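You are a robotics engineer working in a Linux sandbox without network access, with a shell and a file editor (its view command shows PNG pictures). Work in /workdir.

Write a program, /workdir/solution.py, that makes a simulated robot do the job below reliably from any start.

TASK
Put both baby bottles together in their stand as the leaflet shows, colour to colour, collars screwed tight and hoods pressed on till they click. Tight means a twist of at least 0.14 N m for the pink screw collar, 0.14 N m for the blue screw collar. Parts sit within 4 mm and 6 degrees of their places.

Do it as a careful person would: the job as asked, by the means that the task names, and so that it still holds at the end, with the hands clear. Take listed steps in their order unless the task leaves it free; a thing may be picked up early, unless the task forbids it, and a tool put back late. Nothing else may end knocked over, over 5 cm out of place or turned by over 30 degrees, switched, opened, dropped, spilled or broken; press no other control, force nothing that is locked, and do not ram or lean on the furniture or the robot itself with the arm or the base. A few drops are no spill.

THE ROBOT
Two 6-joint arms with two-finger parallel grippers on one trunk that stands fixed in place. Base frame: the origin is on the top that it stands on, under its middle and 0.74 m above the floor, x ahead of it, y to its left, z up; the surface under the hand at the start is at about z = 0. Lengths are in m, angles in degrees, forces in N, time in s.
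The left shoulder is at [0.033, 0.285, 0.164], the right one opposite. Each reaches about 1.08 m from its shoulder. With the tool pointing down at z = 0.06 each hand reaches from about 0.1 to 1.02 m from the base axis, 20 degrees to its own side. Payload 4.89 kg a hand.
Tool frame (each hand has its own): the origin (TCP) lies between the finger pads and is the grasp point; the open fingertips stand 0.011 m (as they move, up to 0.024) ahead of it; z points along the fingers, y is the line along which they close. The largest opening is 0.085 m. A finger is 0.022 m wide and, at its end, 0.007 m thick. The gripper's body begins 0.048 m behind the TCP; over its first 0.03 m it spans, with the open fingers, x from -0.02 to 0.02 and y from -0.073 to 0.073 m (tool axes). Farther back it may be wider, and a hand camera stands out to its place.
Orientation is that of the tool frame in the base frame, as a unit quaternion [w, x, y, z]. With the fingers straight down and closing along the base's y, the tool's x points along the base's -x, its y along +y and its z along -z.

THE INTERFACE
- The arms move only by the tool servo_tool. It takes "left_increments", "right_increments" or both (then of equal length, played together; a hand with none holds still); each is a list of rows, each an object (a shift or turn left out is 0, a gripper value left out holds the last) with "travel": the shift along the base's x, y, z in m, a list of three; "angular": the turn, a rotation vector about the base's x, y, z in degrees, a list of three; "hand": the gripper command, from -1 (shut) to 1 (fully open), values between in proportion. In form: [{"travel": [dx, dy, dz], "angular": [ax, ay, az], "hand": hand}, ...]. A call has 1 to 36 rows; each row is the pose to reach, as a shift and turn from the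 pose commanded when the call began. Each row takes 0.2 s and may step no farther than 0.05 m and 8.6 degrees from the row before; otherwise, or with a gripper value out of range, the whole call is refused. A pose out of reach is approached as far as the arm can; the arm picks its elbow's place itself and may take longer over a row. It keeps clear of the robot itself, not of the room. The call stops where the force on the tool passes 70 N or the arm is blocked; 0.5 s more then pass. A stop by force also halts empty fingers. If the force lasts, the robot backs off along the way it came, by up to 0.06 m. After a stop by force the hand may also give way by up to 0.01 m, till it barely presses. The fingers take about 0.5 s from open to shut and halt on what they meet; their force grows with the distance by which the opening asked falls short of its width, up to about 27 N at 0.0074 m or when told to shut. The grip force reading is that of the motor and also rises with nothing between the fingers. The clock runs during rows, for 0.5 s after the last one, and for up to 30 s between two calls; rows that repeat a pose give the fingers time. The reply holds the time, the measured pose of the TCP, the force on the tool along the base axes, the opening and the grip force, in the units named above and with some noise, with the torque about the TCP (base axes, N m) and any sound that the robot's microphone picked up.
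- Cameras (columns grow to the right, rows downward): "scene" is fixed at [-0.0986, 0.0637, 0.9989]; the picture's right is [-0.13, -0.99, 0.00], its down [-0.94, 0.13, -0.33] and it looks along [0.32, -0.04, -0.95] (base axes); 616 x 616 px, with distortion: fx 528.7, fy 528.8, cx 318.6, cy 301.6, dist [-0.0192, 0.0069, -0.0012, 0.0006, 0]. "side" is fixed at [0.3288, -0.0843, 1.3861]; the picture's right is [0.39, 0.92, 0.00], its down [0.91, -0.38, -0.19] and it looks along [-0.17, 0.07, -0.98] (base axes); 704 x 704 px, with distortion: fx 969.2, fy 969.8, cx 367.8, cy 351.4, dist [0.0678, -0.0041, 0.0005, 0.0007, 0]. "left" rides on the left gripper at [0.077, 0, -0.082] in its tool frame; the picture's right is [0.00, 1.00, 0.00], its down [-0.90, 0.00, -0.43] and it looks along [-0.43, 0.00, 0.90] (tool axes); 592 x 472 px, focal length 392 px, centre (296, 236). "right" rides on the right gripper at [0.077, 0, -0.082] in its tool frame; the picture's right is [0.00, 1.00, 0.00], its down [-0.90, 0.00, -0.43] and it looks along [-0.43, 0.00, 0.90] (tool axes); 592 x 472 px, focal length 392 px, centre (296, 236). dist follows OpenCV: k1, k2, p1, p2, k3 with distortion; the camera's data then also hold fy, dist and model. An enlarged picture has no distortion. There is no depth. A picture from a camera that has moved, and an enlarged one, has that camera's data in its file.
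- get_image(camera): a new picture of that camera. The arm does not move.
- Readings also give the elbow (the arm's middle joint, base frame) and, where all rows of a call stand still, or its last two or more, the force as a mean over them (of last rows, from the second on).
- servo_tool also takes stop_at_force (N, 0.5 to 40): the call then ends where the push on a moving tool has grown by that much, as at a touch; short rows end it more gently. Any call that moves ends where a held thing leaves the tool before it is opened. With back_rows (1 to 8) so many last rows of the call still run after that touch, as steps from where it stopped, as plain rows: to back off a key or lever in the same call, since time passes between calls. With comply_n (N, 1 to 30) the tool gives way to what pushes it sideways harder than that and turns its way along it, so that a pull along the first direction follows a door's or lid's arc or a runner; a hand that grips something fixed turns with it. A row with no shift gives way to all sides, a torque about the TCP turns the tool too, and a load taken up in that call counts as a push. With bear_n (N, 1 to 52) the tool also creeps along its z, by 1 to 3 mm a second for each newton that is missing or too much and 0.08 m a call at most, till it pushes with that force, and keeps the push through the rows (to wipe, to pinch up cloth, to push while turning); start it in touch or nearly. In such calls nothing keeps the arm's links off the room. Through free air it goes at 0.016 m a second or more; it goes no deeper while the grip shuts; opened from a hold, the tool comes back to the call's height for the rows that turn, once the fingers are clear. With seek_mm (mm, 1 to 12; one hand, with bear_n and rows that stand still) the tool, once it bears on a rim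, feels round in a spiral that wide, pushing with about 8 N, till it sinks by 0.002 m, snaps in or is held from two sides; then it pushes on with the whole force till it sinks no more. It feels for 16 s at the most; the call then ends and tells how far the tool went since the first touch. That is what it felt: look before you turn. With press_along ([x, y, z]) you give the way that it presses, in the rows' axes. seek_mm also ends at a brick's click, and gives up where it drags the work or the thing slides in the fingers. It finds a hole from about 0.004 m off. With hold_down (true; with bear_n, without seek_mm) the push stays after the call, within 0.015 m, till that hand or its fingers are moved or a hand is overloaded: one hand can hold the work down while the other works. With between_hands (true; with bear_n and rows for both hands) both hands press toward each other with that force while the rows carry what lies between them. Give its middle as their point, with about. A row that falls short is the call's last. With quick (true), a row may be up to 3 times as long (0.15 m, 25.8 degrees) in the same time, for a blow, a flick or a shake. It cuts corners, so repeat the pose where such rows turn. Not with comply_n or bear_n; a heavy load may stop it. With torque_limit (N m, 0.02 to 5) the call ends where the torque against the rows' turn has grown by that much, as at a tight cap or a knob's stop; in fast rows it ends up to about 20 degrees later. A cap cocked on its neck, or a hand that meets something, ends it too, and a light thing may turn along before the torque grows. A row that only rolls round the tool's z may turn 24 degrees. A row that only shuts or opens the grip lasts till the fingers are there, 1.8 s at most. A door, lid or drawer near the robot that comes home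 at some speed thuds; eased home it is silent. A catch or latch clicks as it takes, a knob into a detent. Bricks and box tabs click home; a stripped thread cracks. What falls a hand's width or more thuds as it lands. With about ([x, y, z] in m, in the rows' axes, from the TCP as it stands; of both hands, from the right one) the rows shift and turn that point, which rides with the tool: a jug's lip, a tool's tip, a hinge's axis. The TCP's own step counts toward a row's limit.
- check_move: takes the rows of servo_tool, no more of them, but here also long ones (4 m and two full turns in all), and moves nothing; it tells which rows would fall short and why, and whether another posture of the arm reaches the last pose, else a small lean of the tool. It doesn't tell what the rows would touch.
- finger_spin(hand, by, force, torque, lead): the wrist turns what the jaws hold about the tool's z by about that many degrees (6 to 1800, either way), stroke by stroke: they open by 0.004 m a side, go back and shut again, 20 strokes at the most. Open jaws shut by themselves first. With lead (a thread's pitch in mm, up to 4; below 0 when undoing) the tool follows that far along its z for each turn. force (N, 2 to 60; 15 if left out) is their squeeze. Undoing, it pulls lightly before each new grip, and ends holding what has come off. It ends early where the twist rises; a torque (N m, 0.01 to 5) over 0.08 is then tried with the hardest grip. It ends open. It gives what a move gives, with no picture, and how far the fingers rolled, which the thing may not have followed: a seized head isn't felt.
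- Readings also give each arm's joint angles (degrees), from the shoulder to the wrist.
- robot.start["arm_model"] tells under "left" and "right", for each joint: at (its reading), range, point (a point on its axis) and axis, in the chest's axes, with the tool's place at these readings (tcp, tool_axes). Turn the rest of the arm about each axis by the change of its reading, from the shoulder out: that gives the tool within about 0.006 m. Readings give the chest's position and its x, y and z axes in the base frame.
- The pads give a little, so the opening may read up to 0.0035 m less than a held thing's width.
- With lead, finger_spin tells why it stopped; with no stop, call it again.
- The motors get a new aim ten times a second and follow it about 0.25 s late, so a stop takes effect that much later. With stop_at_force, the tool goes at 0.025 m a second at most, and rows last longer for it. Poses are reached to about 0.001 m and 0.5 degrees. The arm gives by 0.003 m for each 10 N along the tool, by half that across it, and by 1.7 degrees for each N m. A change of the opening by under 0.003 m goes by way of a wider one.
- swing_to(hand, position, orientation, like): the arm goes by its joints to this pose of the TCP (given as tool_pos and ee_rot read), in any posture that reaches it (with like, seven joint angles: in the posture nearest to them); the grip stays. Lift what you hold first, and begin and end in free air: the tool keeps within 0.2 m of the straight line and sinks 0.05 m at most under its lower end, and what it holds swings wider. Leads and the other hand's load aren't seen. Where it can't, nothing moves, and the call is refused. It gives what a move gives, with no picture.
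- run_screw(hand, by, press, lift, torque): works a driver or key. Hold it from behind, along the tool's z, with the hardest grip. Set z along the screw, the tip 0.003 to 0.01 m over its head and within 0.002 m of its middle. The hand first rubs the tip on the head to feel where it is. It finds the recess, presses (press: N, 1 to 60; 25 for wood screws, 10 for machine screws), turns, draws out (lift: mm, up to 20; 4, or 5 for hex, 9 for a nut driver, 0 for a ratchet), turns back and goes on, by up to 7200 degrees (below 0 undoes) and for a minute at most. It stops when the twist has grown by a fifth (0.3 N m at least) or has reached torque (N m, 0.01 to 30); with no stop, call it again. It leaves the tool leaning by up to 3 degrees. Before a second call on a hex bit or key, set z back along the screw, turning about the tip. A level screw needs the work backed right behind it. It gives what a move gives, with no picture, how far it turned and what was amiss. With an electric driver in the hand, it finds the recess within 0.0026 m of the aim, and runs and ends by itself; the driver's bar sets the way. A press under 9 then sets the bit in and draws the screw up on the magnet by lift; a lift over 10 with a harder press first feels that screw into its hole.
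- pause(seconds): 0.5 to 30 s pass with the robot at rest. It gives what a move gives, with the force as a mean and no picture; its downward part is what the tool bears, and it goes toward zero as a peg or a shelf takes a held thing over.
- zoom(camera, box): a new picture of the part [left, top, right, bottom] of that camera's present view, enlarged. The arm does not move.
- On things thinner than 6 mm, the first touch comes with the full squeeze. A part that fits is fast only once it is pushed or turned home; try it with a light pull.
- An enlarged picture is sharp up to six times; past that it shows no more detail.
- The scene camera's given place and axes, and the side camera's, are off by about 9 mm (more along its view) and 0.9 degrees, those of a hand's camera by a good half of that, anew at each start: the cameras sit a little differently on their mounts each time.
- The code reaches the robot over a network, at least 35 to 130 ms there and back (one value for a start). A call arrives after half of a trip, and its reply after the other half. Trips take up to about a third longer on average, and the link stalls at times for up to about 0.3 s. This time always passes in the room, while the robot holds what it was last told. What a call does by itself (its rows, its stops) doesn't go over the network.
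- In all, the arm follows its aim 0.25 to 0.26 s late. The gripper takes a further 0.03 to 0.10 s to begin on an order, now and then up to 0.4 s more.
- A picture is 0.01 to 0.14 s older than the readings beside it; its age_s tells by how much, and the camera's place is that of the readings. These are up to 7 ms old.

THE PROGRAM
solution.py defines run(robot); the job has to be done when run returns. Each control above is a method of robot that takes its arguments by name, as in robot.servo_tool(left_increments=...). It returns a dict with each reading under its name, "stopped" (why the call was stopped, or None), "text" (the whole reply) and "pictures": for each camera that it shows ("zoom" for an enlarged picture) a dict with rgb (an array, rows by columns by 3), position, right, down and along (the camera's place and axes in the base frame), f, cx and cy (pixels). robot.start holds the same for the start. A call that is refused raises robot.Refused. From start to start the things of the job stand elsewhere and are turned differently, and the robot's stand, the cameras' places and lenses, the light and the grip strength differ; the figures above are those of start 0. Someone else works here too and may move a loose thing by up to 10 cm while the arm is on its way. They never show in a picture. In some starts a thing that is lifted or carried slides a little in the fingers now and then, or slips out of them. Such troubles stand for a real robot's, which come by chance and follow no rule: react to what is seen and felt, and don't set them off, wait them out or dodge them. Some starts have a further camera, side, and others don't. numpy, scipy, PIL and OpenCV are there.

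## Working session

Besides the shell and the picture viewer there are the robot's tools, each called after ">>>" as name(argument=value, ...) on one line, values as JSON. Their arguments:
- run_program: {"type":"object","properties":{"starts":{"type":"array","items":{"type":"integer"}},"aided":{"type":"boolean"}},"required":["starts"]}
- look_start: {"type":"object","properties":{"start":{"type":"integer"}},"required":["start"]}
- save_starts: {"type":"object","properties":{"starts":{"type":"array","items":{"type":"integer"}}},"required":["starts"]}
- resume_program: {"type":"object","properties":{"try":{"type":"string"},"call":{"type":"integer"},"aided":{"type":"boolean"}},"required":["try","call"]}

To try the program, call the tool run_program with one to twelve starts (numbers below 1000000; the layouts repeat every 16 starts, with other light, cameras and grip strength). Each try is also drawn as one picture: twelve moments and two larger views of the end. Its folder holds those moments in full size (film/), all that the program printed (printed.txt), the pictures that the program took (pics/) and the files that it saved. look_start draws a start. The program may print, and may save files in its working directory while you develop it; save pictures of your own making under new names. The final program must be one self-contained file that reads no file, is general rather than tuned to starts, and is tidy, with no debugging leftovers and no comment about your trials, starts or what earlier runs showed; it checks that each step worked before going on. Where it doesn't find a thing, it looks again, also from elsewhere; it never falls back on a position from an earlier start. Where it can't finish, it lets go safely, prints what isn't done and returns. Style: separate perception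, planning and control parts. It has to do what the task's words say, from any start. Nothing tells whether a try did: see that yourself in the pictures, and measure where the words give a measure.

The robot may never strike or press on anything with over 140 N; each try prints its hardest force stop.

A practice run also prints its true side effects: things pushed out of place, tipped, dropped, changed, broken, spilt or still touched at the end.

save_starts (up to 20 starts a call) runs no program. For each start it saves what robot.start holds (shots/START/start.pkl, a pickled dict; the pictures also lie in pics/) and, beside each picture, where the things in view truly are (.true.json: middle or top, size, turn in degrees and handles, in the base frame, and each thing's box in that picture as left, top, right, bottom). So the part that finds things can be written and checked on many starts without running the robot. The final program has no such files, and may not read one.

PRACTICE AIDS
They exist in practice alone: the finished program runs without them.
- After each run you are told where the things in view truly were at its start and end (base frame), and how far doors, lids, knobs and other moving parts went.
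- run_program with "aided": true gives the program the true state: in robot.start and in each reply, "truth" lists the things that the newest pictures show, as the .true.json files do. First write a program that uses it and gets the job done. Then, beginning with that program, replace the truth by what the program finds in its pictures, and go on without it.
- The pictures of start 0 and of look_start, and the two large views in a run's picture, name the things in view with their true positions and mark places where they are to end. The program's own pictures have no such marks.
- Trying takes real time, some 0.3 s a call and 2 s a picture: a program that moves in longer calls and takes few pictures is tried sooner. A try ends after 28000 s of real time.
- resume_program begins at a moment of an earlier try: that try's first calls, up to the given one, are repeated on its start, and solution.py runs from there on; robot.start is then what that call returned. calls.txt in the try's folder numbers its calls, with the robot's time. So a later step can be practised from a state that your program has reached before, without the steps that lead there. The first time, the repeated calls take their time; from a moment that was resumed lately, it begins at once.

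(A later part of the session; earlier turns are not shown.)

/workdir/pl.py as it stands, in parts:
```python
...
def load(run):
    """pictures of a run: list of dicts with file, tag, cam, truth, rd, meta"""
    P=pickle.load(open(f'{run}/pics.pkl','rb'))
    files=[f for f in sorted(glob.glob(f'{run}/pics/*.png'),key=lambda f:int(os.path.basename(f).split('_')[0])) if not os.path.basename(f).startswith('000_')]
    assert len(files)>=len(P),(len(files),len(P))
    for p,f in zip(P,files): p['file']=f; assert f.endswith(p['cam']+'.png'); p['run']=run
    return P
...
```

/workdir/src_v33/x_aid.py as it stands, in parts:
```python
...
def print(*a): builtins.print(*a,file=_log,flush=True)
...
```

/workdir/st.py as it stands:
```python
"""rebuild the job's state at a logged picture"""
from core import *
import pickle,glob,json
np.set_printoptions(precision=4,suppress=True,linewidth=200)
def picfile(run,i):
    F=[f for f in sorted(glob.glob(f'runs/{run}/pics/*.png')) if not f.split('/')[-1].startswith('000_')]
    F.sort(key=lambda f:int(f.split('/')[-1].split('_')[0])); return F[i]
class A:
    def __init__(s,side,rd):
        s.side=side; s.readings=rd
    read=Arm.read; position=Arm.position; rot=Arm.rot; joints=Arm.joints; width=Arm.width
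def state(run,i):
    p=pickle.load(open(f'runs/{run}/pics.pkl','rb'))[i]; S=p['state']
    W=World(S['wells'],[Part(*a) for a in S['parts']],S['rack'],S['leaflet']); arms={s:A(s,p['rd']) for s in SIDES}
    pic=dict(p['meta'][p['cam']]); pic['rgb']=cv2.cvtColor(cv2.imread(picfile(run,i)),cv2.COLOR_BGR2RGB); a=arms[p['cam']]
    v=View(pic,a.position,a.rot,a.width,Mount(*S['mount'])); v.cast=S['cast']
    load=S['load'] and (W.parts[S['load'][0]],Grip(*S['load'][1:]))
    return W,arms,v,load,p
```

```bash
cd /workdir && sed -n '60,160p' runs/033_start91/calls.txt | awk '{d=$2-p; p=$2; printf "%s:%s%.1f ", $1, ($4=="get_image"?"img":""), d}'; echo; python3 - <<'EOF'
import cv2,json,numpy as np,glob
ims=[]
for n in ('066_left','068_left','074_left','086_left','104_left','106_left','153_right','155_right'):
    im=cv2.imread(f'runs/033_start91/pics/{n}.png'); j=json.load(open(f'runs/033_start91/pics/{n}.json'))
    print(n,np.round(j.get('position',j.get('pos',[0])),3))
    im=cv2.resize(im,(370,295)); cv2.putText(im,n,(5,20),0,0.7,(0,0,255),2); ims.append(im)
cv2.imwrite('view/m.png',np.vstack([np.hstack(ims[:4]),np.hstack(ims[4:])]))
EOF
```

```text
60:121.1 61:1.3 62:1.2 63:1.9 64:1.0 65:3.5 66:3.2 67:img0.1 68:1.9 69:img0.1 70:4.5 71:img0.1 72:1.1 73:3.6 74:3.9 75:img0.1 76:1.9 77:img0.1 78:4.5 79:img0.1 80:31.6 81:3.9 82:img0.1 83:1.3 84:img0.1 85:4.1 86:1.5 87:1.0 88:1.3 89:2.4 90:1.7 91:3.6 92:4.5 93:img0.1 94:1.9 95:img0.1 96:4.5 97:img0.1 98:1.1 99:3.6 100:3.9 101:img0.1 102:1.8 103:img0.2 104:4.4 105:img0.2 106:1.0 107:3.7 108:2.9 109:img0.2 110:2.3 111:img0.1 112:3.7 113:img0.1 114:1.1 115:4.6 116:2.9 117:img0.1 118:2.3 119:img0.1 120:3.7 121:img0.1 122:34.9 123:1.2 124:3.9 125:img0.1 126:1.3 127:img0.1 128:4.1 129:1.8 130:1.0 131:1.9 132:img0.1 133:4.9 134:7.2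 135:1.2 136:1.9 137:16.2 138:3.8 139:1.3 140:3.6 141:3.4 142:img0.2 143:1.2 144:img0.2 145:4.0 146:1.3 147:1.0 148:1.9 149:img0.1 150:3.6 151:3.5 152:6.9 153:1.2 154:2.0 155:3.4 156:3.4 157:img0.2 158:1.2 159:img0.2 160:4.1 
066_left [0.272 0.213 0.256]
068_left [0.272 0.212 0.231]
074_left [0.272 0.212 0.265]
086_left [0.123 0.013 0.441]
104_left [0.043 0.266 0.177]
106_left [0.044 0.266 0.155]
153_right [0.22  0.235 0.201]
155_right [0.22  0.236 0.176]
```

View /workdir/view/m.png

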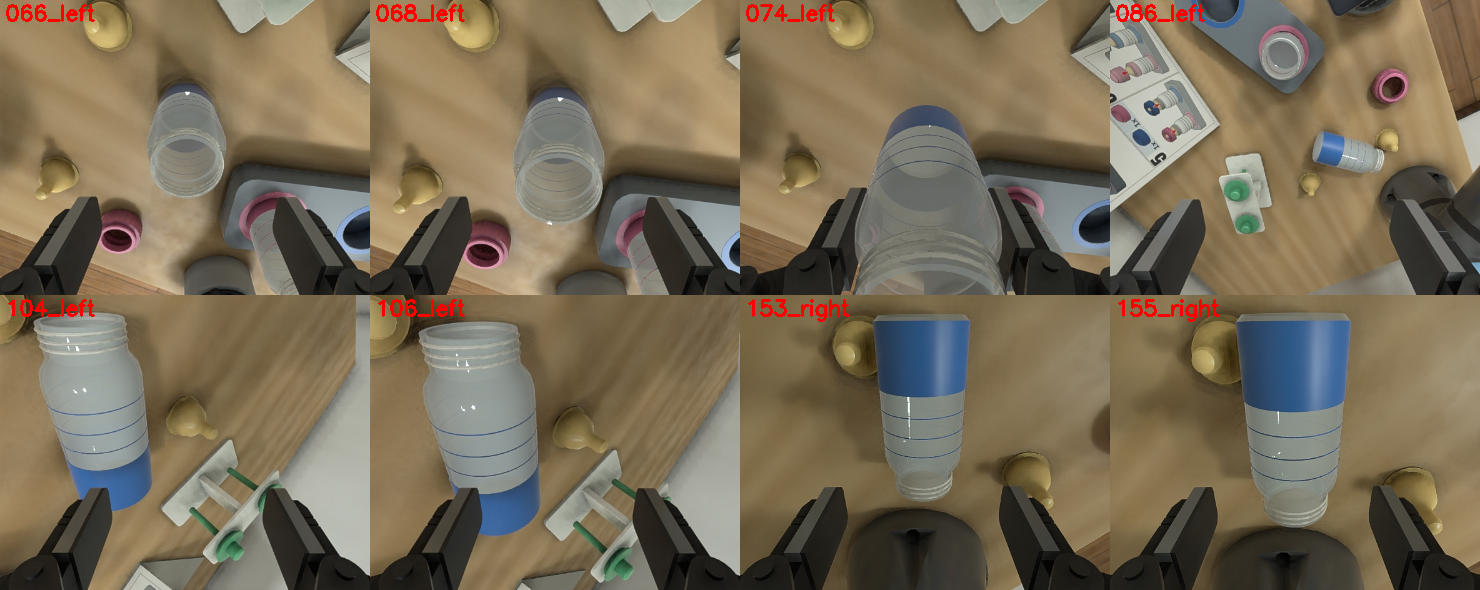

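>>> run_program(starts=[99,100,101,102,103,104,105,106,107,108,109,110], aided=true)

```text
start 99: the program ran to its end; ended at 650 s after 368 calls; force stops 0; side effects: none; picture: runs/035_start99/film.png
truly, at the start (base frame, m): bottle stand middle [0.19, -0.054, 0.018], turned -104.0 degrees; pink baby bottle middle [0.291, -0.265, 0.061], turned -93.0 degrees; green vent tube middle [0.231, 0.318, 0.058], turned -78.0 degrees; bottle teat middle [0.006, 0.288, 0.024], turned -111.0 degrees; blue baby bottle middle [0.138, 0.156, 0.061], turned -95.0 degrees; green vent tube middle [0.247, 0.244, 0.058], turned -78.0 degrees; bottle teat middle [0.11, 0.253, 0.024], turned -63.0 degrees; pink screw collar middle [0.003, 0.107, 0.013], turned -77.0 degrees; pink bottle hood middle [0.156, -0.228, 0.026], turned -120.0 degrees; blue screw collar middle [0.022, -0.104, 0.013], turned -57.0 degrees; blue bottle hood middle [0.22, -0.394, 0.026], turned -123.0 degrees; leaflet middle [0.469, -0.161, 0.133], turned -98.0 degrees; draining rack middle [0.239, 0.281, 0.039], turned -78.0 degrees
truly, at the end (base frame, m): bottle stand middle [0.189, -0.055, 0.018], turned -104.0 degrees; pink baby bottle middle [0.204, 0.002, 0.071], turned -51.0 degrees; green vent tube middle [0.175, -0.111, 0.106], turned -59.0 degrees; bottle teat middle [0.174, -0.11, 0.158], turned 118.0 degrees; blue baby bottle middle [0.175, -0.111, 0.071], turned -137.0 degrees; green vent tube middle [0.204, 0.002, 0.106], turned -131.0 degrees; bottle teat middle [0.204, 0.002, 0.158], turned 139.0 degrees; pink screw collar middle [0.204, 0.002, 0.132], turned -71.0 degrees; pink bottle hood middle [0.204, 0.002, 0.166], turned -131.0 degrees; blue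 screw collar middle [0.175, -0.111, 0.132], turned -69.0 degrees; blue bottle hood middle [0.175, -0.111, 0.166], turned 156.0 degrees; leaflet middle [0.469, -0.161, 0.133], turned -98.0 degrees; draining rack middle [0.239, 0.281, 0.039], turned -78.0 degrees

start 100: the program ran to its end; ended at 651 s after 365 calls; force stops 0; side effects: none; picture: runs/035_start100/film.png
truly, at the start (base frame, m): bottle stand middle [0.165, -0.005, 0.018], turned -103.0 degrees; pink baby bottle middle [0.174, -0.209, 0.061], turned -52.0 degrees; green vent tube middle [0.244, 0.323, 0.058], turned -66.0 degrees; bottle teat middle [0.034, 0.301, 0.024], turned -123.0 degrees; blue baby bottle middle [0.149, 0.177, 0.061], turned -99.0 degrees; green vent tube middle [0.275, 0.254, 0.058], turned -66.0 degrees; bottle teat middle [0.15, 0.309, 0.024], turned -108.0 degrees; pink screw collar middle [0.031, 0.158, 0.013], turned -97.0 degrees; pink bottle hood middle [0.172, -0.332, 0.026], turned -72.0 degrees; blue screw collar middle [0.061, -0.259, 0.013], turned -116.0 degrees; blue bottle hood middle [0.296, -0.31, 0.026], turned -93.0 degrees; leaflet middle [0.474, -0.153, 0.133], turned -84.0 degrees; draining rack middle [0.26, 0.288, 0.039], turned -66.0 degrees
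truly, at the end (base frame, m): bottle stand middle [0.165, -0.005, 0.018], turned -103.0 degrees; pink baby bottle middle [0.179, 0.052, 0.071], turned 28.0 degrees; green vent tube middle [0.152, -0.06, 0.106], turned 170.0 degrees; bottle teat middle [0.152, -0.06, 0.158], turned -57.0 degrees; blue baby bottle middle [0.152, -0.061, 0.071], turned -111.0 degrees; green vent tube middle [0.179, 0.051, 0.106], turned -105.0 degrees; bottle teat middle [0.179, 0.051, 0.158], turned -58.0 degrees; pink screw collar middle [0.179, 0.052, 0.132], turned -76.0 degrees; pink bottle hood middle [0.179, 0.052, 0.166], turned -81.0 degrees; blue screw collar middle [0.152, -0.061, 0.132], turned 33.0 degrees; blue bottle hood middle [0.152, -0.061, 0.166], turned -22.0 degrees; leaflet middle [0.474, -0.153, 0.133], turned -84.0 degrees; draining rack middle [0.26, 0.288, 0.039], turned -66.0 degrees

start 101: the program ran to its end; ended at 678 s after 371 calls; force stops 0; side effects: none; picture: runs/035_start101/film.png
truly, at the start (base frame, m): bottle stand middle [0.191, -0.016, 0.018], turned -87.0 degrees; pink baby bottle middle [0.218, -0.186, 0.061], turned -82.0 degrees; green vent tube middle [0.267, 0.253, 0.058], turned -96.0 degrees; bottle teat middle [0.123, 0.244, 0.024], turned -95.0 degrees; blue baby bottle middle [0.075, 0.128, 0.061], turned -66.0 degrees; green vent tube middle [0.259, 0.178, 0.058], turned -96.0 degrees; bottle teat middle [0.17, 0.319, 0.024], turned -92.0 degrees; pink screw collar middle [-0.013, 0.191, 0.013], turned -82.0 degrees; pink bottle hood middle [0.085, -0.222, 0.026], turned -62.0 degrees; blue screw collar middle [0.064, -0.127, 0.013], turned -99.0 degrees; blue bottle hood middle [0.253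, -0.289, 0.026], turned -70.0 degrees; leaflet middle [0.446, 0.034, 0.133], turned -92.0 degrees; draining rack middle [0.263, 0.215, 0.039], turned -96.0 degrees
truly, at the end (base frame, m): bottle stand middle [0.19, -0.016, 0.018], turned -87.0 degrees; pink baby bottle middle [0.187, 0.042, 0.071], turned -53.0 degrees; green vent tube middle [0.195, -0.073, 0.106], turned -147.0 degrees; bottle teat middle [0.187, 0.043, 0.158], turned -56.0 degrees; blue baby bottle middle [0.194, -0.073, 0.071], turned -69.0 degrees; bottle teat middle [0.194, -0.073, 0.158], turned 76.0 degrees; pink screw collar middle [0.187, 0.042, 0.132], turned -63.0 degrees; pink bottle hood middle [0.187, 0.042, 0.165], turned -122.0 degrees; blue screw collar middle [0.194, -0.073, 0.132], turned -125.0 degrees; blue bottle hood middle [0.194, -0.073, 0.166], turned -38.0 degrees; draining rack middle [0.263, 0.215, 0.039], turned -96.0 degrees

start 102: the program ran to its end; ended at 680 s after 367 calls; force stops 0; side effects: none; picture: runs/035_start102/film.png
truly, at the start (base frame, m): bottle stand middle [0.178, -0.058, 0.018], turned -99.0 degrees; pink baby bottle middle [0.353, -0.211, 0.061], turned -103.0 degrees; green vent tube middle [0.303, 0.207, 0.058], turned -78.0 degrees; bottle teat middle [-0.005, 0.266, 0.024], turned -61.0 degrees; blue baby bottle middle [0.186, 0.184, 0.061], turned -129.0 degrees; green vent tube middle [0.318, 0.132, 0.058], turned -78.0 degrees; bottle teat middle [0.21, 0.276, 0.024], turned -105.0 degrees; pink screw collar middle [0.055, 0.099, 0.013], turned -111.0 degrees; pink bottle hood middle [0.098, -0.257, 0.026], turned -107.0 degrees; blue screw collar middle [0.031, -0.098, 0.013], turned -101.0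 degrees; blue bottle hood middle [0.248, -0.281, 0.026], turned -63.0 degrees; leaflet middle [0.478, 0.085, 0.133], turned -90.0 degrees; draining rack middle [0.311, 0.17, 0.039], turned -78.0 degrees
truly, at the end (base frame, m): bottle stand middle [0.177, -0.058, 0.018], turned -99.0 degrees; pink baby bottle middle [0.185, -0.001, 0.071], turned -64.0 degrees; green vent tube middle [0.168, -0.114, 0.106], turned -120.0 degrees; bottle teat middle [0.169, -0.114, 0.158], turned -22.0 degrees; blue baby bottle middle [0.169, -0.114, 0.071], turned -151.0 degrees; green vent tube middle [0.185, -0.001, 0.106], turned -110.0 degrees; bottle teat middle [0.185, -0.002, 0.158], turned -109.0 degrees; pink screw collar middle [0.185, -0.001, 0.132], turned -44.0 degrees; pink bottle hood middle [0.185, -0.001, 0.166], turned -158.0 degrees; blue screw collar middle [0.169, -0.114, 0.132], turned -123.0 degrees; blue bottle hood middle [0.169, -0.114, 0.166], turned -33.0 degrees; leaflet middle [0.478, 0.085, 0.133], turned -90.0 degrees; draining rack middle [0.311, 0.17, 0.039], turned -78.0 degrees

start 103: the program ran to its end; ended at 682 s after 363 calls; force stops 0; side effects: none; picture: runs/035_start103/film.png
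truly, at the start (base frame, m): bottle stand middle [0.153, -0.065, 0.018], turned -64.0 degrees; pink baby bottle middle [0.212, -0.239, 0.061], turned -118.0 degrees; green vent tube middle [0.228, 0.338, 0.058], turned -79.0 degrees; bottle teat middle [-0.008, 0.267, 0.024], turned -89.0 degrees; blue baby bottle middle [0.235, 0.142, 0.061], turned -68.0 degrees; green vent tube middle [0.243, 0.263, 0.058], turned -79.0 degrees; bottle teat middle [0.074, 0.208, 0.024], turned -68.0 degrees; pink screw collar middle [-0.007, 0.177, 0.013], turned -115.0 degrees; pink bottle hood middle [0.07, -0.242, 0.026], turned -110.0 degrees; blue screw collar middle [-0.006, -0.132, 0.013], turned -103.0 degrees; blue bottle hood middle [0.229, -0.366, 0.026], turned -112.0 degrees; leaflet middle [0.405, -0.076, 0.133], turned -90.0 degrees; draining rack middle [0.235, 0.3, 0.039], turned -79.0 degrees
truly, at the end (base frame, m): bottle stand middle [0.153, -0.065, 0.018], turned -64.0 degrees; pink baby bottle middle [0.127, -0.012, 0.071], turned 80.0 degrees; bottle teat middle [0.181, -0.116, 0.158], turned 14.0 degrees; blue baby bottle middle [0.18, -0.117, 0.071], turned -62.0 degrees; bottle teat middle [0.127, -0.012, 0.158], turned -59.0 degrees; pink screw collar middle [0.127, -0.012, 0.132], turned -56.0 degrees; pink bottle hood middle [0.127, -0.012, 0.166], turned -150.0 degrees; blue screw collar middle [0.18, -0.117, 0.132], turned -97.0 degrees; blue bottle hood middle [0.18, -0.117, 0.166], turned -151.0 degrees; draining rack middle [0.235, 0.3, 0.039], turned -79.0 degrees; leaflet middle [0.405, -0.076, 0.133], turned -90.0 degrees

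start 104: the program ran to its end; ended at 700 s after 402 calls; force stops 0; side effects: none; picture: runs/035_start104/film.png
truly, at the start (base frame, m): bottle stand middle [0.201, -0.061, 0.018], turned -90.0 degrees; pink baby bottle middle [0.266, -0.248, 0.061], turned -95.0 degrees; green vent tube middle [0.276, 0.181, 0.058], turned -70.0 degrees; bottle teat middle [-0.016, 0.268, 0.024], turned -66.0 degrees; blue baby bottle middle [0.098, 0.079, 0.061], turned -111.0 degrees; green vent tube middle [0.302, 0.109, 0.058], turned -70.0 degrees; bottle teat middle [0.164, 0.302, 0.024], turned -76.0 degrees; pink screw collar middle [0.118, 0.17, 0.013], turned -95.0 degrees; pink bottle hood middle [0.156, -0.316, 0.026], turned -89.0 degrees; blue screw collar middle [0.019, -0.262, 0.013], turned -84.0 degrees; blue bottle hood middle [0.387, -0.249, 0.026], turned -90.0 degrees; leaflet middle [0.482, 0.054, 0.133], turned -84.0 degrees; draining rack middle [0.289, 0.145, 0.039], turned -70.0 degrees
truly, at the end (base frame, m): bottle stand middle [0.202, -0.061, 0.018], turned -90.0 degrees; pink baby bottle middle [0.201, -0.004, 0.071], turned -37.0 degrees; bottle teat middle [0.2, -0.118, 0.157], turned 28.0 degrees; blue baby bottle middle [0.201, -0.118, 0.071], turned -93.0 degrees; bottle teat middle [0.202, -0.005, 0.158], turned 123.0 degrees; pink screw collar middle [0.201, -0.004, 0.132], turned -97.0 degrees; pink bottle hood middle [0.201, -0.004, 0.166], turned 93.0 degrees; blue screw collar middle [0.201, -0.118, 0.132], turned -7.0 degrees; blue bottle hood middle [0.201, -0.118, 0.165], turned -57.0 degrees; draining rack middle [0.289, 0.145, 0.039], turned -70.0 degrees; leaflet middle [0.482, 0.054, 0.133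], turned -84.0 degrees

start 105: the program ran to its end; ended at 706 s after 375 calls; force stops 0; side effects: none; picture: runs/035_start105/film.png
truly, at the start (base frame, m): bottle stand middle [0.121, 0.024, 0.018], turned -91.0 degrees; pink baby bottle middle [0.268, -0.138, 0.061], turned -66.0 degrees; green vent tube middle [0.239, 0.263, 0.058], turned -76.0 degrees; bottle teat middle [0.045, 0.2, 0.024], turned -80.0 degrees; blue baby bottle middle [0.141, 0.196, 0.061], turned -57.0 degrees; green vent tube middle [0.258, 0.19, 0.058], turned -76.0 degrees; bottle teat middle [0.027, 0.27, 0.024], turned -103.0 degrees; pink screw collar middle [-0.054, 0.103, 0.013], turned -121.0 degrees; pink bottle hood middle [0.176, -0.193, 0.026], turned -79.0 degrees; blue screw collar middle [-0.025, -0.128, 0.013], turned -70.0 degrees; blue bottle hood middle [0.34, -0.279, 0.026], turned -74.0 degrees; leaflet middle [0.448, 0.052, 0.133], turned -88.0 degrees; draining rack middle [0.249, 0.227, 0.039], turned -76.0 degrees
truly, at the end (base frame, m): bottle stand middle [0.12, 0.023, 0.018], turned -91.0 degrees; pink baby bottle middle [0.12, 0.08, 0.071], turned -28.0 degrees; green vent tube middle [0.118, -0.034, 0.106], turned -97.0 degrees; bottle teat middle [0.121, 0.08, 0.157], turned -52.0 degrees; blue baby bottle middle [0.118, -0.034, 0.071], turned -128.0 degrees; green vent tube middle [0.121, 0.079, 0.106], turned -116.0 degrees; bottle teat middle [0.119, -0.034, 0.158], turned -24.0 degrees; pink screw collar middle [0.12, 0.08, 0.132], turned 153.0 degrees; pink bottle hood middle [0.12, 0.08, 0.165], turned 162.0 degrees; blue screw collar middle [0.118, -0.034, 0.132], turned 28.0 degrees; blue bottle hood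 middle [0.118, -0.034, 0.166], turned -15.0 degrees; draining rack middle [0.249, 0.227, 0.039], turned -76.0 degrees; leaflet middle [0.448, 0.052, 0.133], turned -88.0 degrees

start 106: the program ran to its end; ended at 696 s after 380 calls; force stops 0; side effects: none; picture: runs/035_start106/film.png
truly, at the start (base frame, m): bottle stand middle [0.141, -0.061, 0.018], turned -108.0 degrees; pink baby bottle middle [0.337, -0.155, 0.061], turned -91.0 degrees; green vent tube middle [0.306, 0.274, 0.058], turned -110.0 degrees; bottle teat middle [0.017, 0.224, 0.024], turned -69.0 degrees; blue baby bottle middle [0.279, 0.06, 0.061], turned -54.0 degrees; green vent tube middle [0.28, 0.203, 0.058], turned -110.0 degrees; bottle teat middle [0.149, 0.214, 0.024], turned -116.0 degrees; pink screw collar middle [0.158, 0.116, 0.013], turned -124.0 degrees; pink bottle hood middle [0.158, -0.237, 0.026], turned -77.0 degrees; blue screw collar middle [0.004, -0.248, 0.013], turned -103.0 degrees; blue bottle hood middle [0.247, -0.396, 0.026], turned -84.0 degrees; leaflet middle [0.491, -0.032, 0.133], turned -91.0 degrees; draining rack middle [0.293, 0.239, 0.039], turned -110.0 degrees
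truly, at the end (base frame, m): bottle stand middle [0.139, -0.062, 0.018], turned -108.0 degrees; pink baby bottle middle [0.157, -0.008, 0.071], turned -95.0 degrees; green vent tube middle [0.121, -0.118, 0.106], turned 179.0 degrees; bottle teat middle [0.121, -0.118, 0.158], turned 10.0 degrees; blue baby bottle middle [0.121, -0.118, 0.071], turned -105.0 degrees; green vent tube middle [0.157, -0.007, 0.106], turned -154.0 degrees; bottle teat middle [0.157, -0.007, 0.158], turned -111.0 degrees; pink screw collar middle [0.157, -0.008, 0.132], turned -59.0 degrees; pink bottle hood middle [0.157, -0.008, 0.166], turned -86.0 degrees; blue screw collar middle [0.121, -0.118, 0.132], turned -175.0 degrees; blue bottle hood middle [0.121, -0.118, 0.166], turned -65.0 degrees; draining rack middle [0.293, 0.239, 0.039], turned -110.0 degrees

start 107: the program ran to its end; ended at 680 s after 370 calls; force stops 0; side effects: none; picture: runs/035_start107/film.png
truly, at the start (base frame, m): bottle stand middle [0.175, -0.023, 0.018], turned -68.0 degrees; pink baby bottle middle [0.245, -0.248, 0.061], turned -86.0 degrees; green vent tube middle [0.362, 0.25, 0.058], turned -111.0 degrees; bottle teat middle [0.064, 0.265, 0.024], turned -61.0 degrees; blue baby bottle middle [0.205, 0.175, 0.061], turned -122.0 degrees; green vent tube middle [0.335, 0.18, 0.058], turned -111.0 degrees; bottle teat middle [0.238, 0.276, 0.024], turned -70.0 degrees; pink screw collar middle [0.024, 0.169, 0.013], turned -87.0 degrees; pink bottle hood middle [0.17, -0.363, 0.026], turned -87.0 degrees; blue screw collar middle [0.113, -0.24, 0.013], turned -114.0 degrees; blue bottle hood middle [0.245, -0.336, 0.026], turned -92.0 degrees; draining rack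 middle [0.349, 0.215, 0.039], turned -111.0 degrees; leaflet middle [0.412, -0.133, 0.133], turned -92.0 degrees
truly, at the end (base frame, m): bottle stand middle [0.174, -0.023, 0.018], turned -69.0 degrees; pink baby bottle middle [0.152, 0.03, 0.071], turned -109.0 degrees; bottle teat middle [0.152, 0.03, 0.158], turned -5.0 degrees; blue baby bottle middle [0.196, -0.078, 0.071], turned -156.0 degrees; bottle teat middle [0.196, -0.078, 0.158], turned -90.0 degrees; pink screw collar middle [0.152, 0.03, 0.132], turned -69.0 degrees; pink bottle hood middle [0.152, 0.03, 0.166], turned 125.0 degrees; blue screw collar middle [0.196, -0.078, 0.132], turned -117.0 degrees; blue bottle hood middle [0.196, -0.078, 0.166], turned -132.0 degrees; draining rack middle [0.349, 0.215, 0.039], turned -111.0 degrees; leaflet middle [0.412, -0.133, 0.133], turned -92.0 degrees

start 108: the program ran to its end; ended at 1241 s after 540 calls; force stops 0; side effects: none; picture: runs/035_start108/film.png
truly, at the start (base frame, m): bottle stand middle [0.152, -0.009, 0.018], turned -115.0 degrees; pink baby bottle middle [0.304, -0.224, 0.061], turned -103.0 degrees; green vent tube middle [0.283, 0.292, 0.058], turned -86.0 degrees; blue baby bottle middle [0.151, 0.186, 0.061], turned -111.0 degrees; green vent tube middle [0.288, 0.216, 0.058], turned -86.0 degrees; bottle teat middle [0.148, 0.302, 0.024], turned -91.0 degrees; pink screw collar middle [-0.011, 0.154, 0.013], turned -94.0 degrees; pink bottle hood middle [0.186, -0.246, 0.026], turned -94.0 degrees; blue screw collar middle [0.076, -0.254, 0.013], turned -69.0 degrees; blue bottle hood middle [0.324, -0.322, 0.026], turned -57.0 degrees; leaflet middle [0.46, 0.059, 0.133], turned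 -95.0 degrees; draining rack middle [0.286, 0.254, 0.039], turned -86.0 degrees
truly, at the end (base frame, m): bottle stand middle [0.152, -0.009, 0.018], turned -115.0 degrees; pink baby bottle middle [0.177, 0.044, 0.071], turned -93.0 degrees; green vent tube middle [0.129, -0.062, 0.106], turned -142.0 degrees; bottle teat middle [0.07, 0.3, 0.024], turned -109.0 degrees; blue baby bottle middle [0.129, -0.062, 0.071], turned -112.0 degrees; green vent tube middle [0.177, 0.043, 0.106], turned -117.0 degrees; bottle teat middle [0.155, 0.429, 0.013], turned 56.0 degrees; pink screw collar middle [-0.011, 0.154, 0.013], turned -94.0 degrees; pink bottle hood middle [0.186, -0.246, 0.026], turned -94.0 degrees; blue screw collar middle [0.076, -0.254, 0.013], turned -69.0 degrees; blue bottle hood middle [0.324, -0.322, 0.026], turned -57.0 degrees; draining rack middle [0.286, 0.254, 0.039], turned -86.0 degrees; leaflet middle [0.46, 0.059, 0.133], turned -95.0 degrees
Stopped: no way to grasp the yellow teat. Not done: put the teat in its place on the pink side; put the teat in its place on the blue side, and the steps after that.

start 109: the program ran to its end; ended at 684 s after 346 calls; force stops 0; side effects: none; picture: runs/035_start109/film.png
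truly, at the start (base frame, m): bottle stand middle [0.17, -0.027, 0.018], turned -69.0 degrees; pink baby bottle middle [0.258, -0.242, 0.061], turned -87.0 degrees; green vent tube middle [0.288, 0.22, 0.058], turned -108.0 degrees; bottle teat middle [0.073, 0.178, 0.024], turned -100.0 degrees; blue baby bottle middle [0.156, 0.173, 0.061], turned -97.0 degrees; green vent tube middle [0.265, 0.147, 0.058], turned -108.0 degrees; bottle teat middle [0.115, 0.296, 0.024], turned -58.0 degrees; pink screw collar middle [-0.003, 0.159, 0.013], turned -91.0 degrees; pink bottle hood middle [0.147, -0.2, 0.026], turned -118.0 degrees; blue screw collar middle [0.014, -0.209, 0.013], turned -126.0 degrees; blue bottle hood middle [0.183, -0.365, 0.026], turned -74.0 degrees; leaflet middle [0.426, -0.156, 0.133], turned -96.0 degrees; draining rack middle [0.277, 0.184, 0.039], turned -108.0 degrees
truly, at the end (base frame, m): bottle stand middle [0.17, -0.027, 0.018], turned -70.0 degrees; pink baby bottle middle [0.149, 0.028, 0.071], turned -69.0 degrees; bottle teat middle [0.149, 0.028, 0.158], turned -151.0 degrees; blue baby bottle middle [0.189, -0.082, 0.071], turned -118.0 degrees; bottle teat middle [0.189, -0.082, 0.158], turned 150.0 degrees; pink screw collar middle [0.149, 0.028, 0.132], turned -72.0 degrees; pink bottle hood middle [0.149, 0.028, 0.166], turned -99.0 degrees; blue screw collar middle [0.189, -0.082, 0.132], turned -156.0 degrees; blue bottle hood middle [0.189, -0.082, 0.165], turned 126.0 degrees; leaflet middle [0.426, -0.156, 0.133], turned -96.0 degrees; draining rack middle [0.277, 0.184, 0.039], turned -108.0 degrees

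start 110: the program ran to its end; ended at 653 s after 359 calls; force stops 0; side effects: none; picture: runs/035_start110/film.png
truly, at the start (base frame, m): bottle stand middle [0.189, -0.008, 0.018], turned -67.0 degrees; pink baby bottle middle [0.272, -0.205, 0.061], turned -127.0 degrees; green vent tube middle [0.268, 0.283, 0.058], turned -96.0 degrees; bottle teat middle [0.024, 0.238, 0.024], turned -95.0 degrees; blue baby bottle middle [0.132, 0.178, 0.061], turned -90.0 degrees; green vent tube middle [0.26, 0.207, 0.058], turned -96.0 degrees; bottle teat middle [0.175, 0.265, 0.024], turned -96.0 degrees; pink screw collar middle [0.001, 0.126, 0.013], turned -63.0 degrees; pink bottle hood middle [0.175, -0.339, 0.026], turned -72.0 degrees; blue screw collar middle [0.068, -0.24, 0.013], turned -69.0 degrees; blue bottle hood middle [0.179, -0.243, 0.026], turned -90.0 degrees; leaflet middle [0.47, -0.126, 0.133], turned -92.0 degrees; draining rack middle [0.264, 0.245, 0.039], turned -96.0 degrees
truly, at the end (base frame, m): bottle stand middle [0.189, -0.009, 0.018], turned -67.0 degrees; pink baby bottle middle [0.166, 0.044, 0.071], turned -87.0 degrees; bottle teat middle [0.213, -0.062, 0.158], turned -57.0 degrees; blue baby bottle middle [0.213, -0.061, 0.071], turned -112.0 degrees; bottle teat middle [0.167, 0.043, 0.158], turned 69.0 degrees; pink screw collar middle [0.166, 0.044, 0.132], turned -54.0 degrees; pink bottle hood middle [0.166, 0.044, 0.166], turned 127.0 degrees; blue screw collar middle [0.213, -0.061, 0.132], turned -101.0 degrees; blue bottle hood middle [0.213, -0.061, 0.166], turned -148.0 degrees; leaflet middle [0.47, -0.126, 0.133], turned -92.0 degrees; draining rack middle [0.264, 0.245, 0.039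], turned -96.0 degrees
```

```bash
cd /workdir; for s in 99 100 101 102 103 104 105 106 107 109 110; do grep -E "TROUBLE|JUMP|FAILED|#" runs/035_start$s/log.txt | grep -v snap | cut -c1-170 | sed "s/^/$s /"; done; echo; sed -n '/TAKE.*teat/,$p' runs/035_start108/log.txt | cut -c1-200 | head -90
```

```text
110   19.9 TROUBLE 13 no clear path for the left arm
110   19.9 TROUBLE 13 no clear path for the left arm
110   35.7 TROUBLE 21 no clear path for the right arm
110   35.7 TROUBLE 21 no clear path for the right arm

 196.7 TAKE 105 yellow teat [148.  302.2  23.5] left to pink [177.1  43.2] lean 20 tool 20 merit 14.7
 207.3    locate 30 yellow teat True 0.74/1.00 [147.9 302.2   0. ] err [-0.1  0.2 -0.5] tilt 0.0(0)
 208.9    locate 31 yellow teat True 0.69/1.00 [148.1 302.3   0. ] err [ 0.1  0.3 -0.5] tilt 0.0(0)
 215.0    hand 32 0.73 [-0.6 -0.7  1.1] err [ 0.4  0.1 -0.8] tilt 0.7(1) w 12.7
 217.7   # 117 stopped in row 9 (left hand): the held thing left the tool; the commanded pose is now the measured one
 217.7   JUMP 117 bottle teat [0.161, 0.282, 0.097] -> [0.188, 0.308, 0.012] tilt 110 hand dist 0.18
 217.7 TROUBLE 117 the yellow teat slipped out of the fingers
 247.6 stock True 6 [('yellow teat*', 'err [0.2 0.  1.2] tilt 110.2(110)')] 10
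 247.6 TAKE 138 yellow teat* [188.2 308.   13.2] right to lying [250.7 420. ] lean -120 tool 13 merit -11.2
 290.4    locate 41 yellow teat True 0.75/1.00 [184.5 286.5  21.4] err [-0.1  0.4  1.6] tilt 109.5(110)
 291.8    locate 42 yellow teat True 0.73/1.00 [184.7 286.2  21.5] err [ 0.1 -0.1  1. ] tilt 111.0(110)
 299.9    hand 43 0.80 [-0.1 -0.1  2.6] err [ 0.2 -0.5 -1.5] tilt 110.7(110) w 43.0
 317.1    lower 4 [  99.6  473.7 -126.3] True [-0.3  1.2 -0.4]
 320.1 TAKE 155 yellow teat* [250.7 420.   13. ] left to upright [240. 420.] lean 70 tool 41 merit 9.0
 342.1    locate 44 yellow teat True 0.71/1.00 [228.6 419.8  21.4] err [-0.3  0.   1.5] tilt 109.7(110)
 343.4    locate 45 yellow teat True 0.68/1.00 [228.6 419.4  21.4] err [-0.2 -0.4  1.5] tilt 109.6(110)
 352.1    hand 46 0.61 [-1.  -0.7  1.8] err [-0.3 -0.6 -1.1] tilt 109.8(110) w 40.6
 355.6   # 168 stopped in row 14 (left hand): the held thing left the tool; the commanded pose is now the measured one
 355.6   JUMP 168 bottle teat [0.252, 0.419, 0.106] -> [0.256, 0.45, 0.012] tilt 110 hand dist 0.11
 355.6 TROUBLE 168 the yellow teat slipped out of the fingers
 414.1 stock True 12 [('yellow teat*', 'err [0.9 0.3 1.3] tilt 110.0(110)')] 10
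 414.1 TAKE 204 yellow teat* [256.9 450.3  13.3] right to lying [250.7 420. ] lean -120 tool 21 merit -18.3
 450.6    locate 61 yellow teat True 0.69/1.00 [278.  451.   21.4] err [-0.1 -0.5  1.6] tilt 109.4(110)
 451.9    locate 62 yellow teat True 0.66/1.00 [277.9 450.8  21.4] err [-0.3 -0.6  1.6] tilt 109.5(110)
 460.6    hand 63 0.71 [-0.5 -0.2  1.5] err [ 0.1  0.2 -0.3] tilt 110.1(110) w 43.2
 478.6    lower 4 [ 101.2  475.8 -125.3] True [-0.8  0.3  1.1]
 481.7 TAKE 219 yellow teat* [250.7 420.   13. ] left to upright [240. 420.] lean 70 tool 41 merit 8.8
 500.9    locate 64 yellow teat True 0.70/1.00 [228.7 418.2  21.3] err [-0.2 -0.7  0.2] tilt 110.3(110)
 502.3    locate 65 yellow teat True 0.69/1.00 [228.8 418.5  21.3] err [-0.2 -0.4  0.2] tilt 110.3(110)
 510.4    hand 66 0.61 [-1.3 -0.4  1.5] err [-0.1 -0.3 -1.3] tilt 109.8(110) w 42.8
 516.3   # 232 stopped in row 25 (left hand): the held thing left the tool; the commanded pose is now the measured one
 516.3   JUMP 232 bottle teat [0.251, 0.419, 0.106] -> [0.156, 0.43, 0.013] tilt 110 hand dist 0.14
 516.3 TROUBLE 232 the yellow teat slipped out of the fingers
 614.8 stock True 18 [('yellow teat*', 'err [2.  0.4 0.4] tilt 109.8(110)')] 10
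 614.8 TAKE 286 yellow teat* [157.  429.4  13.4]
 614.8 TROUBLE 286 no way to grasp the yellow teat
 753.6 TROUBLE 344 no clear path for the left arm
 753.6 TROUBLE 344 no clear path for the left arm
 753.6 TROUBLE 344 no clear path for the left arm
 762.0 TROUBLE 348 no clear path for the right arm
 762.0 TROUBLE 348 no clear path for the right arm
 762.0 TROUBLE 348 no clear path for the right arm
 762.0 stock True 20 [('yellow teat*', 'err [1.3 0.3 0.5] tilt 109.6(110)')] 10
 762.0 TAKE 348 yellow teat* [156.3 429.3  13.5]
 762.0 TROUBLE 348 no way to grasp the yellow teat
 901.0 TROUBLE 406 no clear path for the left arm
 901.0 TROUBLE 406 no clear path for the left arm
 901.0 TROUBLE 406 no clear path for the left arm
 909.4 TROUBLE 410 no clear path for the right arm
 909.4 TROUBLE 410 no clear path for the right arm
 909.4 TROUBLE 410 no clear path for the right arm
 909.4 stock True 20 [('yellow teat*', 'err [ 1.1 -0.5  0.4] tilt 109.9(110)')] 10
 909.4 TAKE 410 yellow teat* [156.1 428.5  13.4]
 909.4 TROUBLE 410 no way to grasp the yellow teat
1048.5 TROUBLE 468 no clear path for the left arm
1048.5 TROUBLE 468 no clear path for the left arm
1048.5 TROUBLE 468 no clear path for the left arm
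1056.9 TROUBLE 472 no clear path for the right arm
1056.9 TROUBLE 472 no clear path for the right arm
1056.9 TROUBLE 472 no clear path for the right arm
1056.9 stock True 20 [('yellow teat*', 'err [0.4 0.4 0.4] tilt 109.8(110)')] 10
1056.9 TAKE 472 yellow teat* [155.4 429.4  13.4]
1056.9 TROUBLE 472 no way to grasp the yellow teat
1195.9 TROUBLE 530 no clear path for the left arm
1195.9 TROUBLE 530 no clear path for the left arm
1195.9 TROUBLE 530 no clear path for the left arm
1204.3 TROUBLE 534 no clear path for the right arm
1204.3 TROUBLE 534 no clear path for the right arm
1204.3 TROUBLE 534 no clear path for the right arm
1204.3 stock True 20 [('yellow teat*', 'err [ 1.  -0.5  0.5] tilt 109.6(110)')] 10
1204.3 TAKE 534 yellow teat* [156.  428.5  13.5]
1204.3 TROUBLE 534 no way to grasp the yellow teat
1241.3 real 2024.1393752098083 cpu 319.280487889
```

```bash
cd /workdir && cat mont.py; python3 - <<'EOF'
from st import *
ims=[]
for i in (32,43,45,46,63,65,66,80):
    im=cv2.imread(picfile('035_start108',i)); im=cv2.resize(im,(400,319)); cv2.putText(im,str(i),(5,20),0,0.7,(0,0,255),2); ims.append(im)
cv2.imwrite('view/m.png',np.vstack([np.hstack(ims[:4]),np.hstack(ims[4:])]))
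C=pickle.load(open('runs/035_start108/calls.pkl','rb'))
import re
for c in C:
    if 110<=c['n']<=117 or 160<=c['n']<=168 or 224<=c['n']<=232 or 144<=c['n']<=152:
        s=c['side']; print(c['n'],s,c['by'],c['rows'],c['pos'][s].round(3),*re.findall(s+r'_gri\w+: ([\d.]+)',c['text']))
EOF
```

```text
import cv2,sys,numpy as np
def mont(files,out,cols=4,w=350,labels=True):
    ims=[]
    for f in files:
        im=cv2.imread(f) if isinstance(f,str) else f
        h=int(im.shape[0]*w/im.shape[1]); im=cv2.resize(im,(w,h),interpolation=cv2.INTER_AREA if im.shape[1]>w else cv2.INTER_CUBIC)
        if labels and isinstance(f,str): cv2.putText(im,f.split('/')[-1][:-4],(3,14),0,0.45,(0,0,255),1)
        ims.append(im)
    H=max(i.shape[0] for i in ims)
    ims=[np.pad(i,((0,H-i.shape[0]),(0,0),(0,0))) for i in ims]
    while len(ims)%cols: ims.append(np.zeros_like(ims[0]))
    cv2.imwrite(out,np.vstack([np.hstack(ims[i:i+cols]) for i in range(0,len(ims),cols)]))
if __name__=='__main__':
    mont(sys.argv[4:],sys.argv[1],int(sys.argv[2]),int(sys.argv[3]))
110 left line 4 [0.155 0.288 0.08 ] 0.035 0.0
112 left line 8 [0.151 0.297 0.055] 0.035 0.0
113 left fingers 2 [0.151 0.296 0.056] 0.0127 38.0
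114 left line 2 [0.151 0.298 0.063] 0.0127 38.1
115 left line 5 [0.164 0.276 0.129] 0.0127 37.4
117 left follow 15 [0.193 0.212 0.167] 0.0002 28.0
144 right line 3 [0.183 0.288 0.094] 0.0583 0.1
146 right line 17 [0.182 0.286 0.034] 0.0583 0.1
147 right fingers 2 [0.183 0.287 0.034] 0.043 37.4
148 right line 2 [0.183 0.287 0.042] 0.043 38.0
149 right line 6 [0.182 0.288 0.128] 0.043 37.7
151 right follow 22 [0.202 0.35  0.194] 0.043 38.1
152 right follow 22 [0.228 0.413 0.12 ] 0.043 37.7
161 left line 3 [0.245 0.419 0.09 ] 0.0586 0.0
163 left line 17 [0.245 0.42  0.03 ] 0.0586 0.1
164 left fingers 2 [0.245 0.42  0.03 ] 0.0406 37.9
165 left line 2 [0.246 0.42  0.037] 0.0406 37.1
166 left line 6 [0.245 0.42  0.123] 0.0406 37.7
168 left follow 15 [0.246 0.42  0.121] 0.0 27.2
225 left line 3 [0.244 0.419 0.091] 0.0583 0.1
227 left line 17 [0.244 0.419 0.029] 0.0583 0.0
228 left fingers 2 [0.244 0.419 0.029] 0.0428 37.8
229 left line 2 [0.244 0.419 0.037] 0.0428 37.8
230 left line 6 [0.244 0.419 0.122] 0.0428 37.4
232 left follow 25 [0.244 0.418 0.116] 0.0 30.3
```

View /workdir/view/m.png

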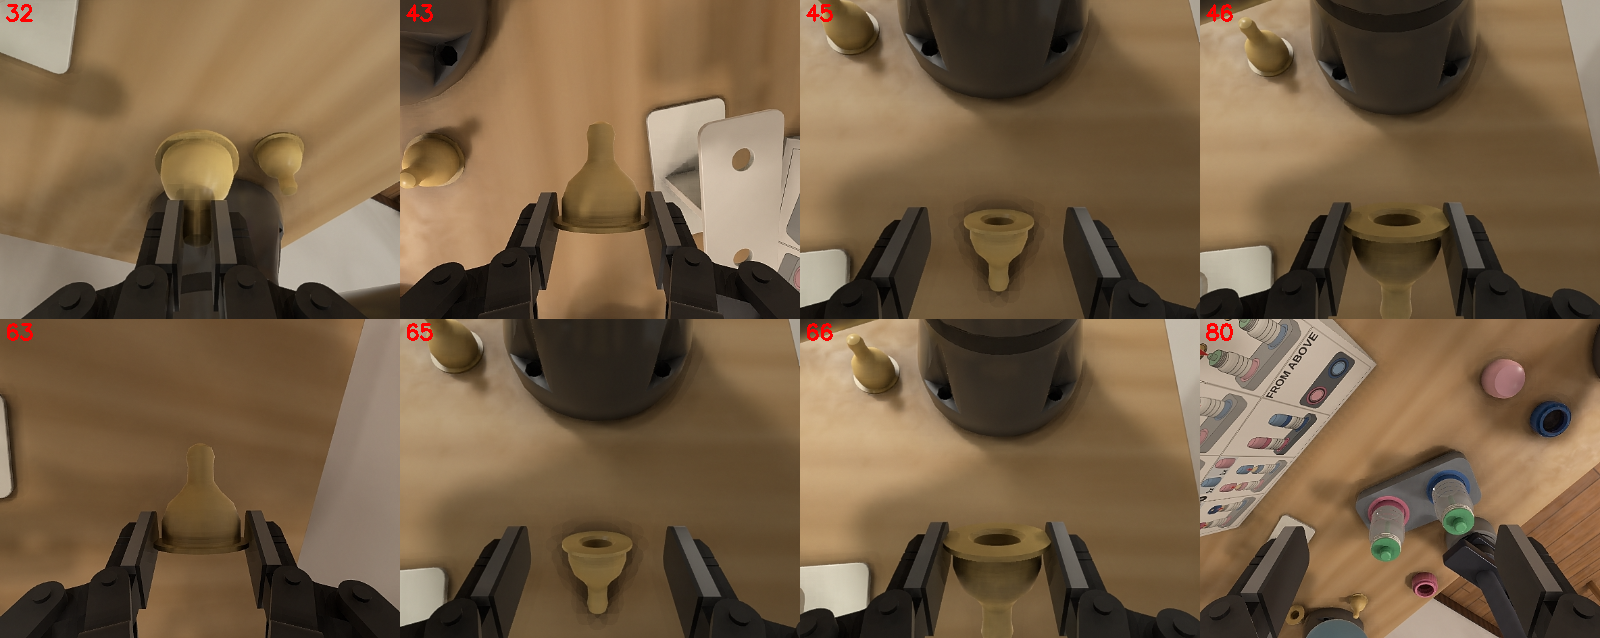

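```bash
cd /workdir && cat src/x14.py build.sh; for r in runs/032_start*; do echo $r $(grep -cE "teat\*" $r/log.txt) $(grep -E "slipped|left the tool" $r/log.txt | cut -c1-80 | head -3); done
```

```text
# practice harness: lay each kind on its side, forget it, and let the job recover it
_rng=np.random.default_rng()
_c=COLOURS[_rng.integers(2)]
PLAN=[[('bottle',_c),('vent',_c)],[('collar',_c),('teat',_c)],[('collar',_c),('hood',_c)]][_rng.integers(3)]
FLIP={'collar':True,'hood':_rng.random()<0.4}
ST=dict(toppled=set(),tries=0,done=set())
def topple(J,k,c):
    part=min(J.world.loose(k,c),key=lambda p:_rng.random()); PL=J.planner
    def goals(p,seat):
        for i in range(40):
            g=lying(k,part.colour,part.foot*(1,1,0)+np.r_[_rng.normal(size=2)*(0.03+0.002*i+0.04*(k=='vent')),0],_rng.uniform(0,360),TILTS[k][0]-(20 if k in('teat',) else 0))
            pts=g.foot+np.linspace(0,g.shape.height,6)[:,None]*g.axis
            if pts[:,0].min()>-0.03 and min(f(pts).min() for f in J.world.solids([part])+MAST+ARM_BASES)>0.035:
                g.foot=g.foot+(0.004 if k in('bottle','hood','collar') else 0.02)*UP; yield g
    PL.goals=goals
    try: J.take(part,J.world.seat(k,c))
    finally: del PL.goals
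    J.set_down()
    if not part.fallen: raise Trouble('harness could not topple')
    ST['toppled'].add(k)
    if FLIP.get(k):
        PL.goals=lambda p,seat:[lying(k,p.colour,s,0,180) for s in PL.spots(p)]
        try: J.take(part,J.world.seat(k,c))
        finally: del PL.goals
        J.set_down()
    J.world.parts.remove(part); log('TOPPLED',part.name,mm(part.middle),part.axis); ST['tries']=0
    raise Moved('toppled')
def step(J,k,c):
    ST['tries']+=1
    if ST['tries']>2: log('GIVE UP',k); ST['done'].add(k); ST['tries']=0; return
    if k not in ST['toppled']: topple(J,k,c)
    if k in('bottle','vent'): J.fit(k,c)
    else:
        loose=J.world.loose(k,c)
        if len(loose)<1+(k=='teat'): raise Trouble('not found '+k)
        part=min(loose,key=lambda p:(not p.fallen,p is not ST.get('p'))); ST['p']=part
        for _ in range(4):
            direct=J.take(part,J.world.seat(k,c)); J.set_down()
            if direct: break
    log('RECOVERED',k,ST['tries']); ST['done'].add(k); ST['tries']=0
def open_steps(J):
    return [(k,partial(step,J,k,c)) for k,c in PLAN if k not in ST['done'] and (k!='vent' or J.world.has('bottle',c))][:1]
Job.open_steps=open_steps
TRIES=8
_stock=Job.take_stock
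Job.take_stock=lambda J,views=(),least_rounds=1:_stock(J,views,max(1,least_rounds-1))
#!/bin/bash
# usage: build.sh files...  -> solution.py
cd /workdir; cat "$@" > solution.py; python3 -m py_compile solution.py
runs/032_start16 0
runs/032_start17 0
runs/032_start18 0
runs/032_start19 0 194.3 # 78 stopped in row 16 (left hand): the held thing left the tool; the c 194.3 TROUBLE 78 the pink collar slipped out of the fingers
runs/032_start20 0
runs/032_start21 0
runs/032_start22 0
runs/032_start23 0 376.8 # 144 heard: thud / stopped in row 13 (right hand): the held thing left 376.8 TROUBLE 144 the blue hood slipped out of the fingers
runs/032_start24 0
runs/032_start25 2
runs/032_start26 2
runs/032_start27 0
```

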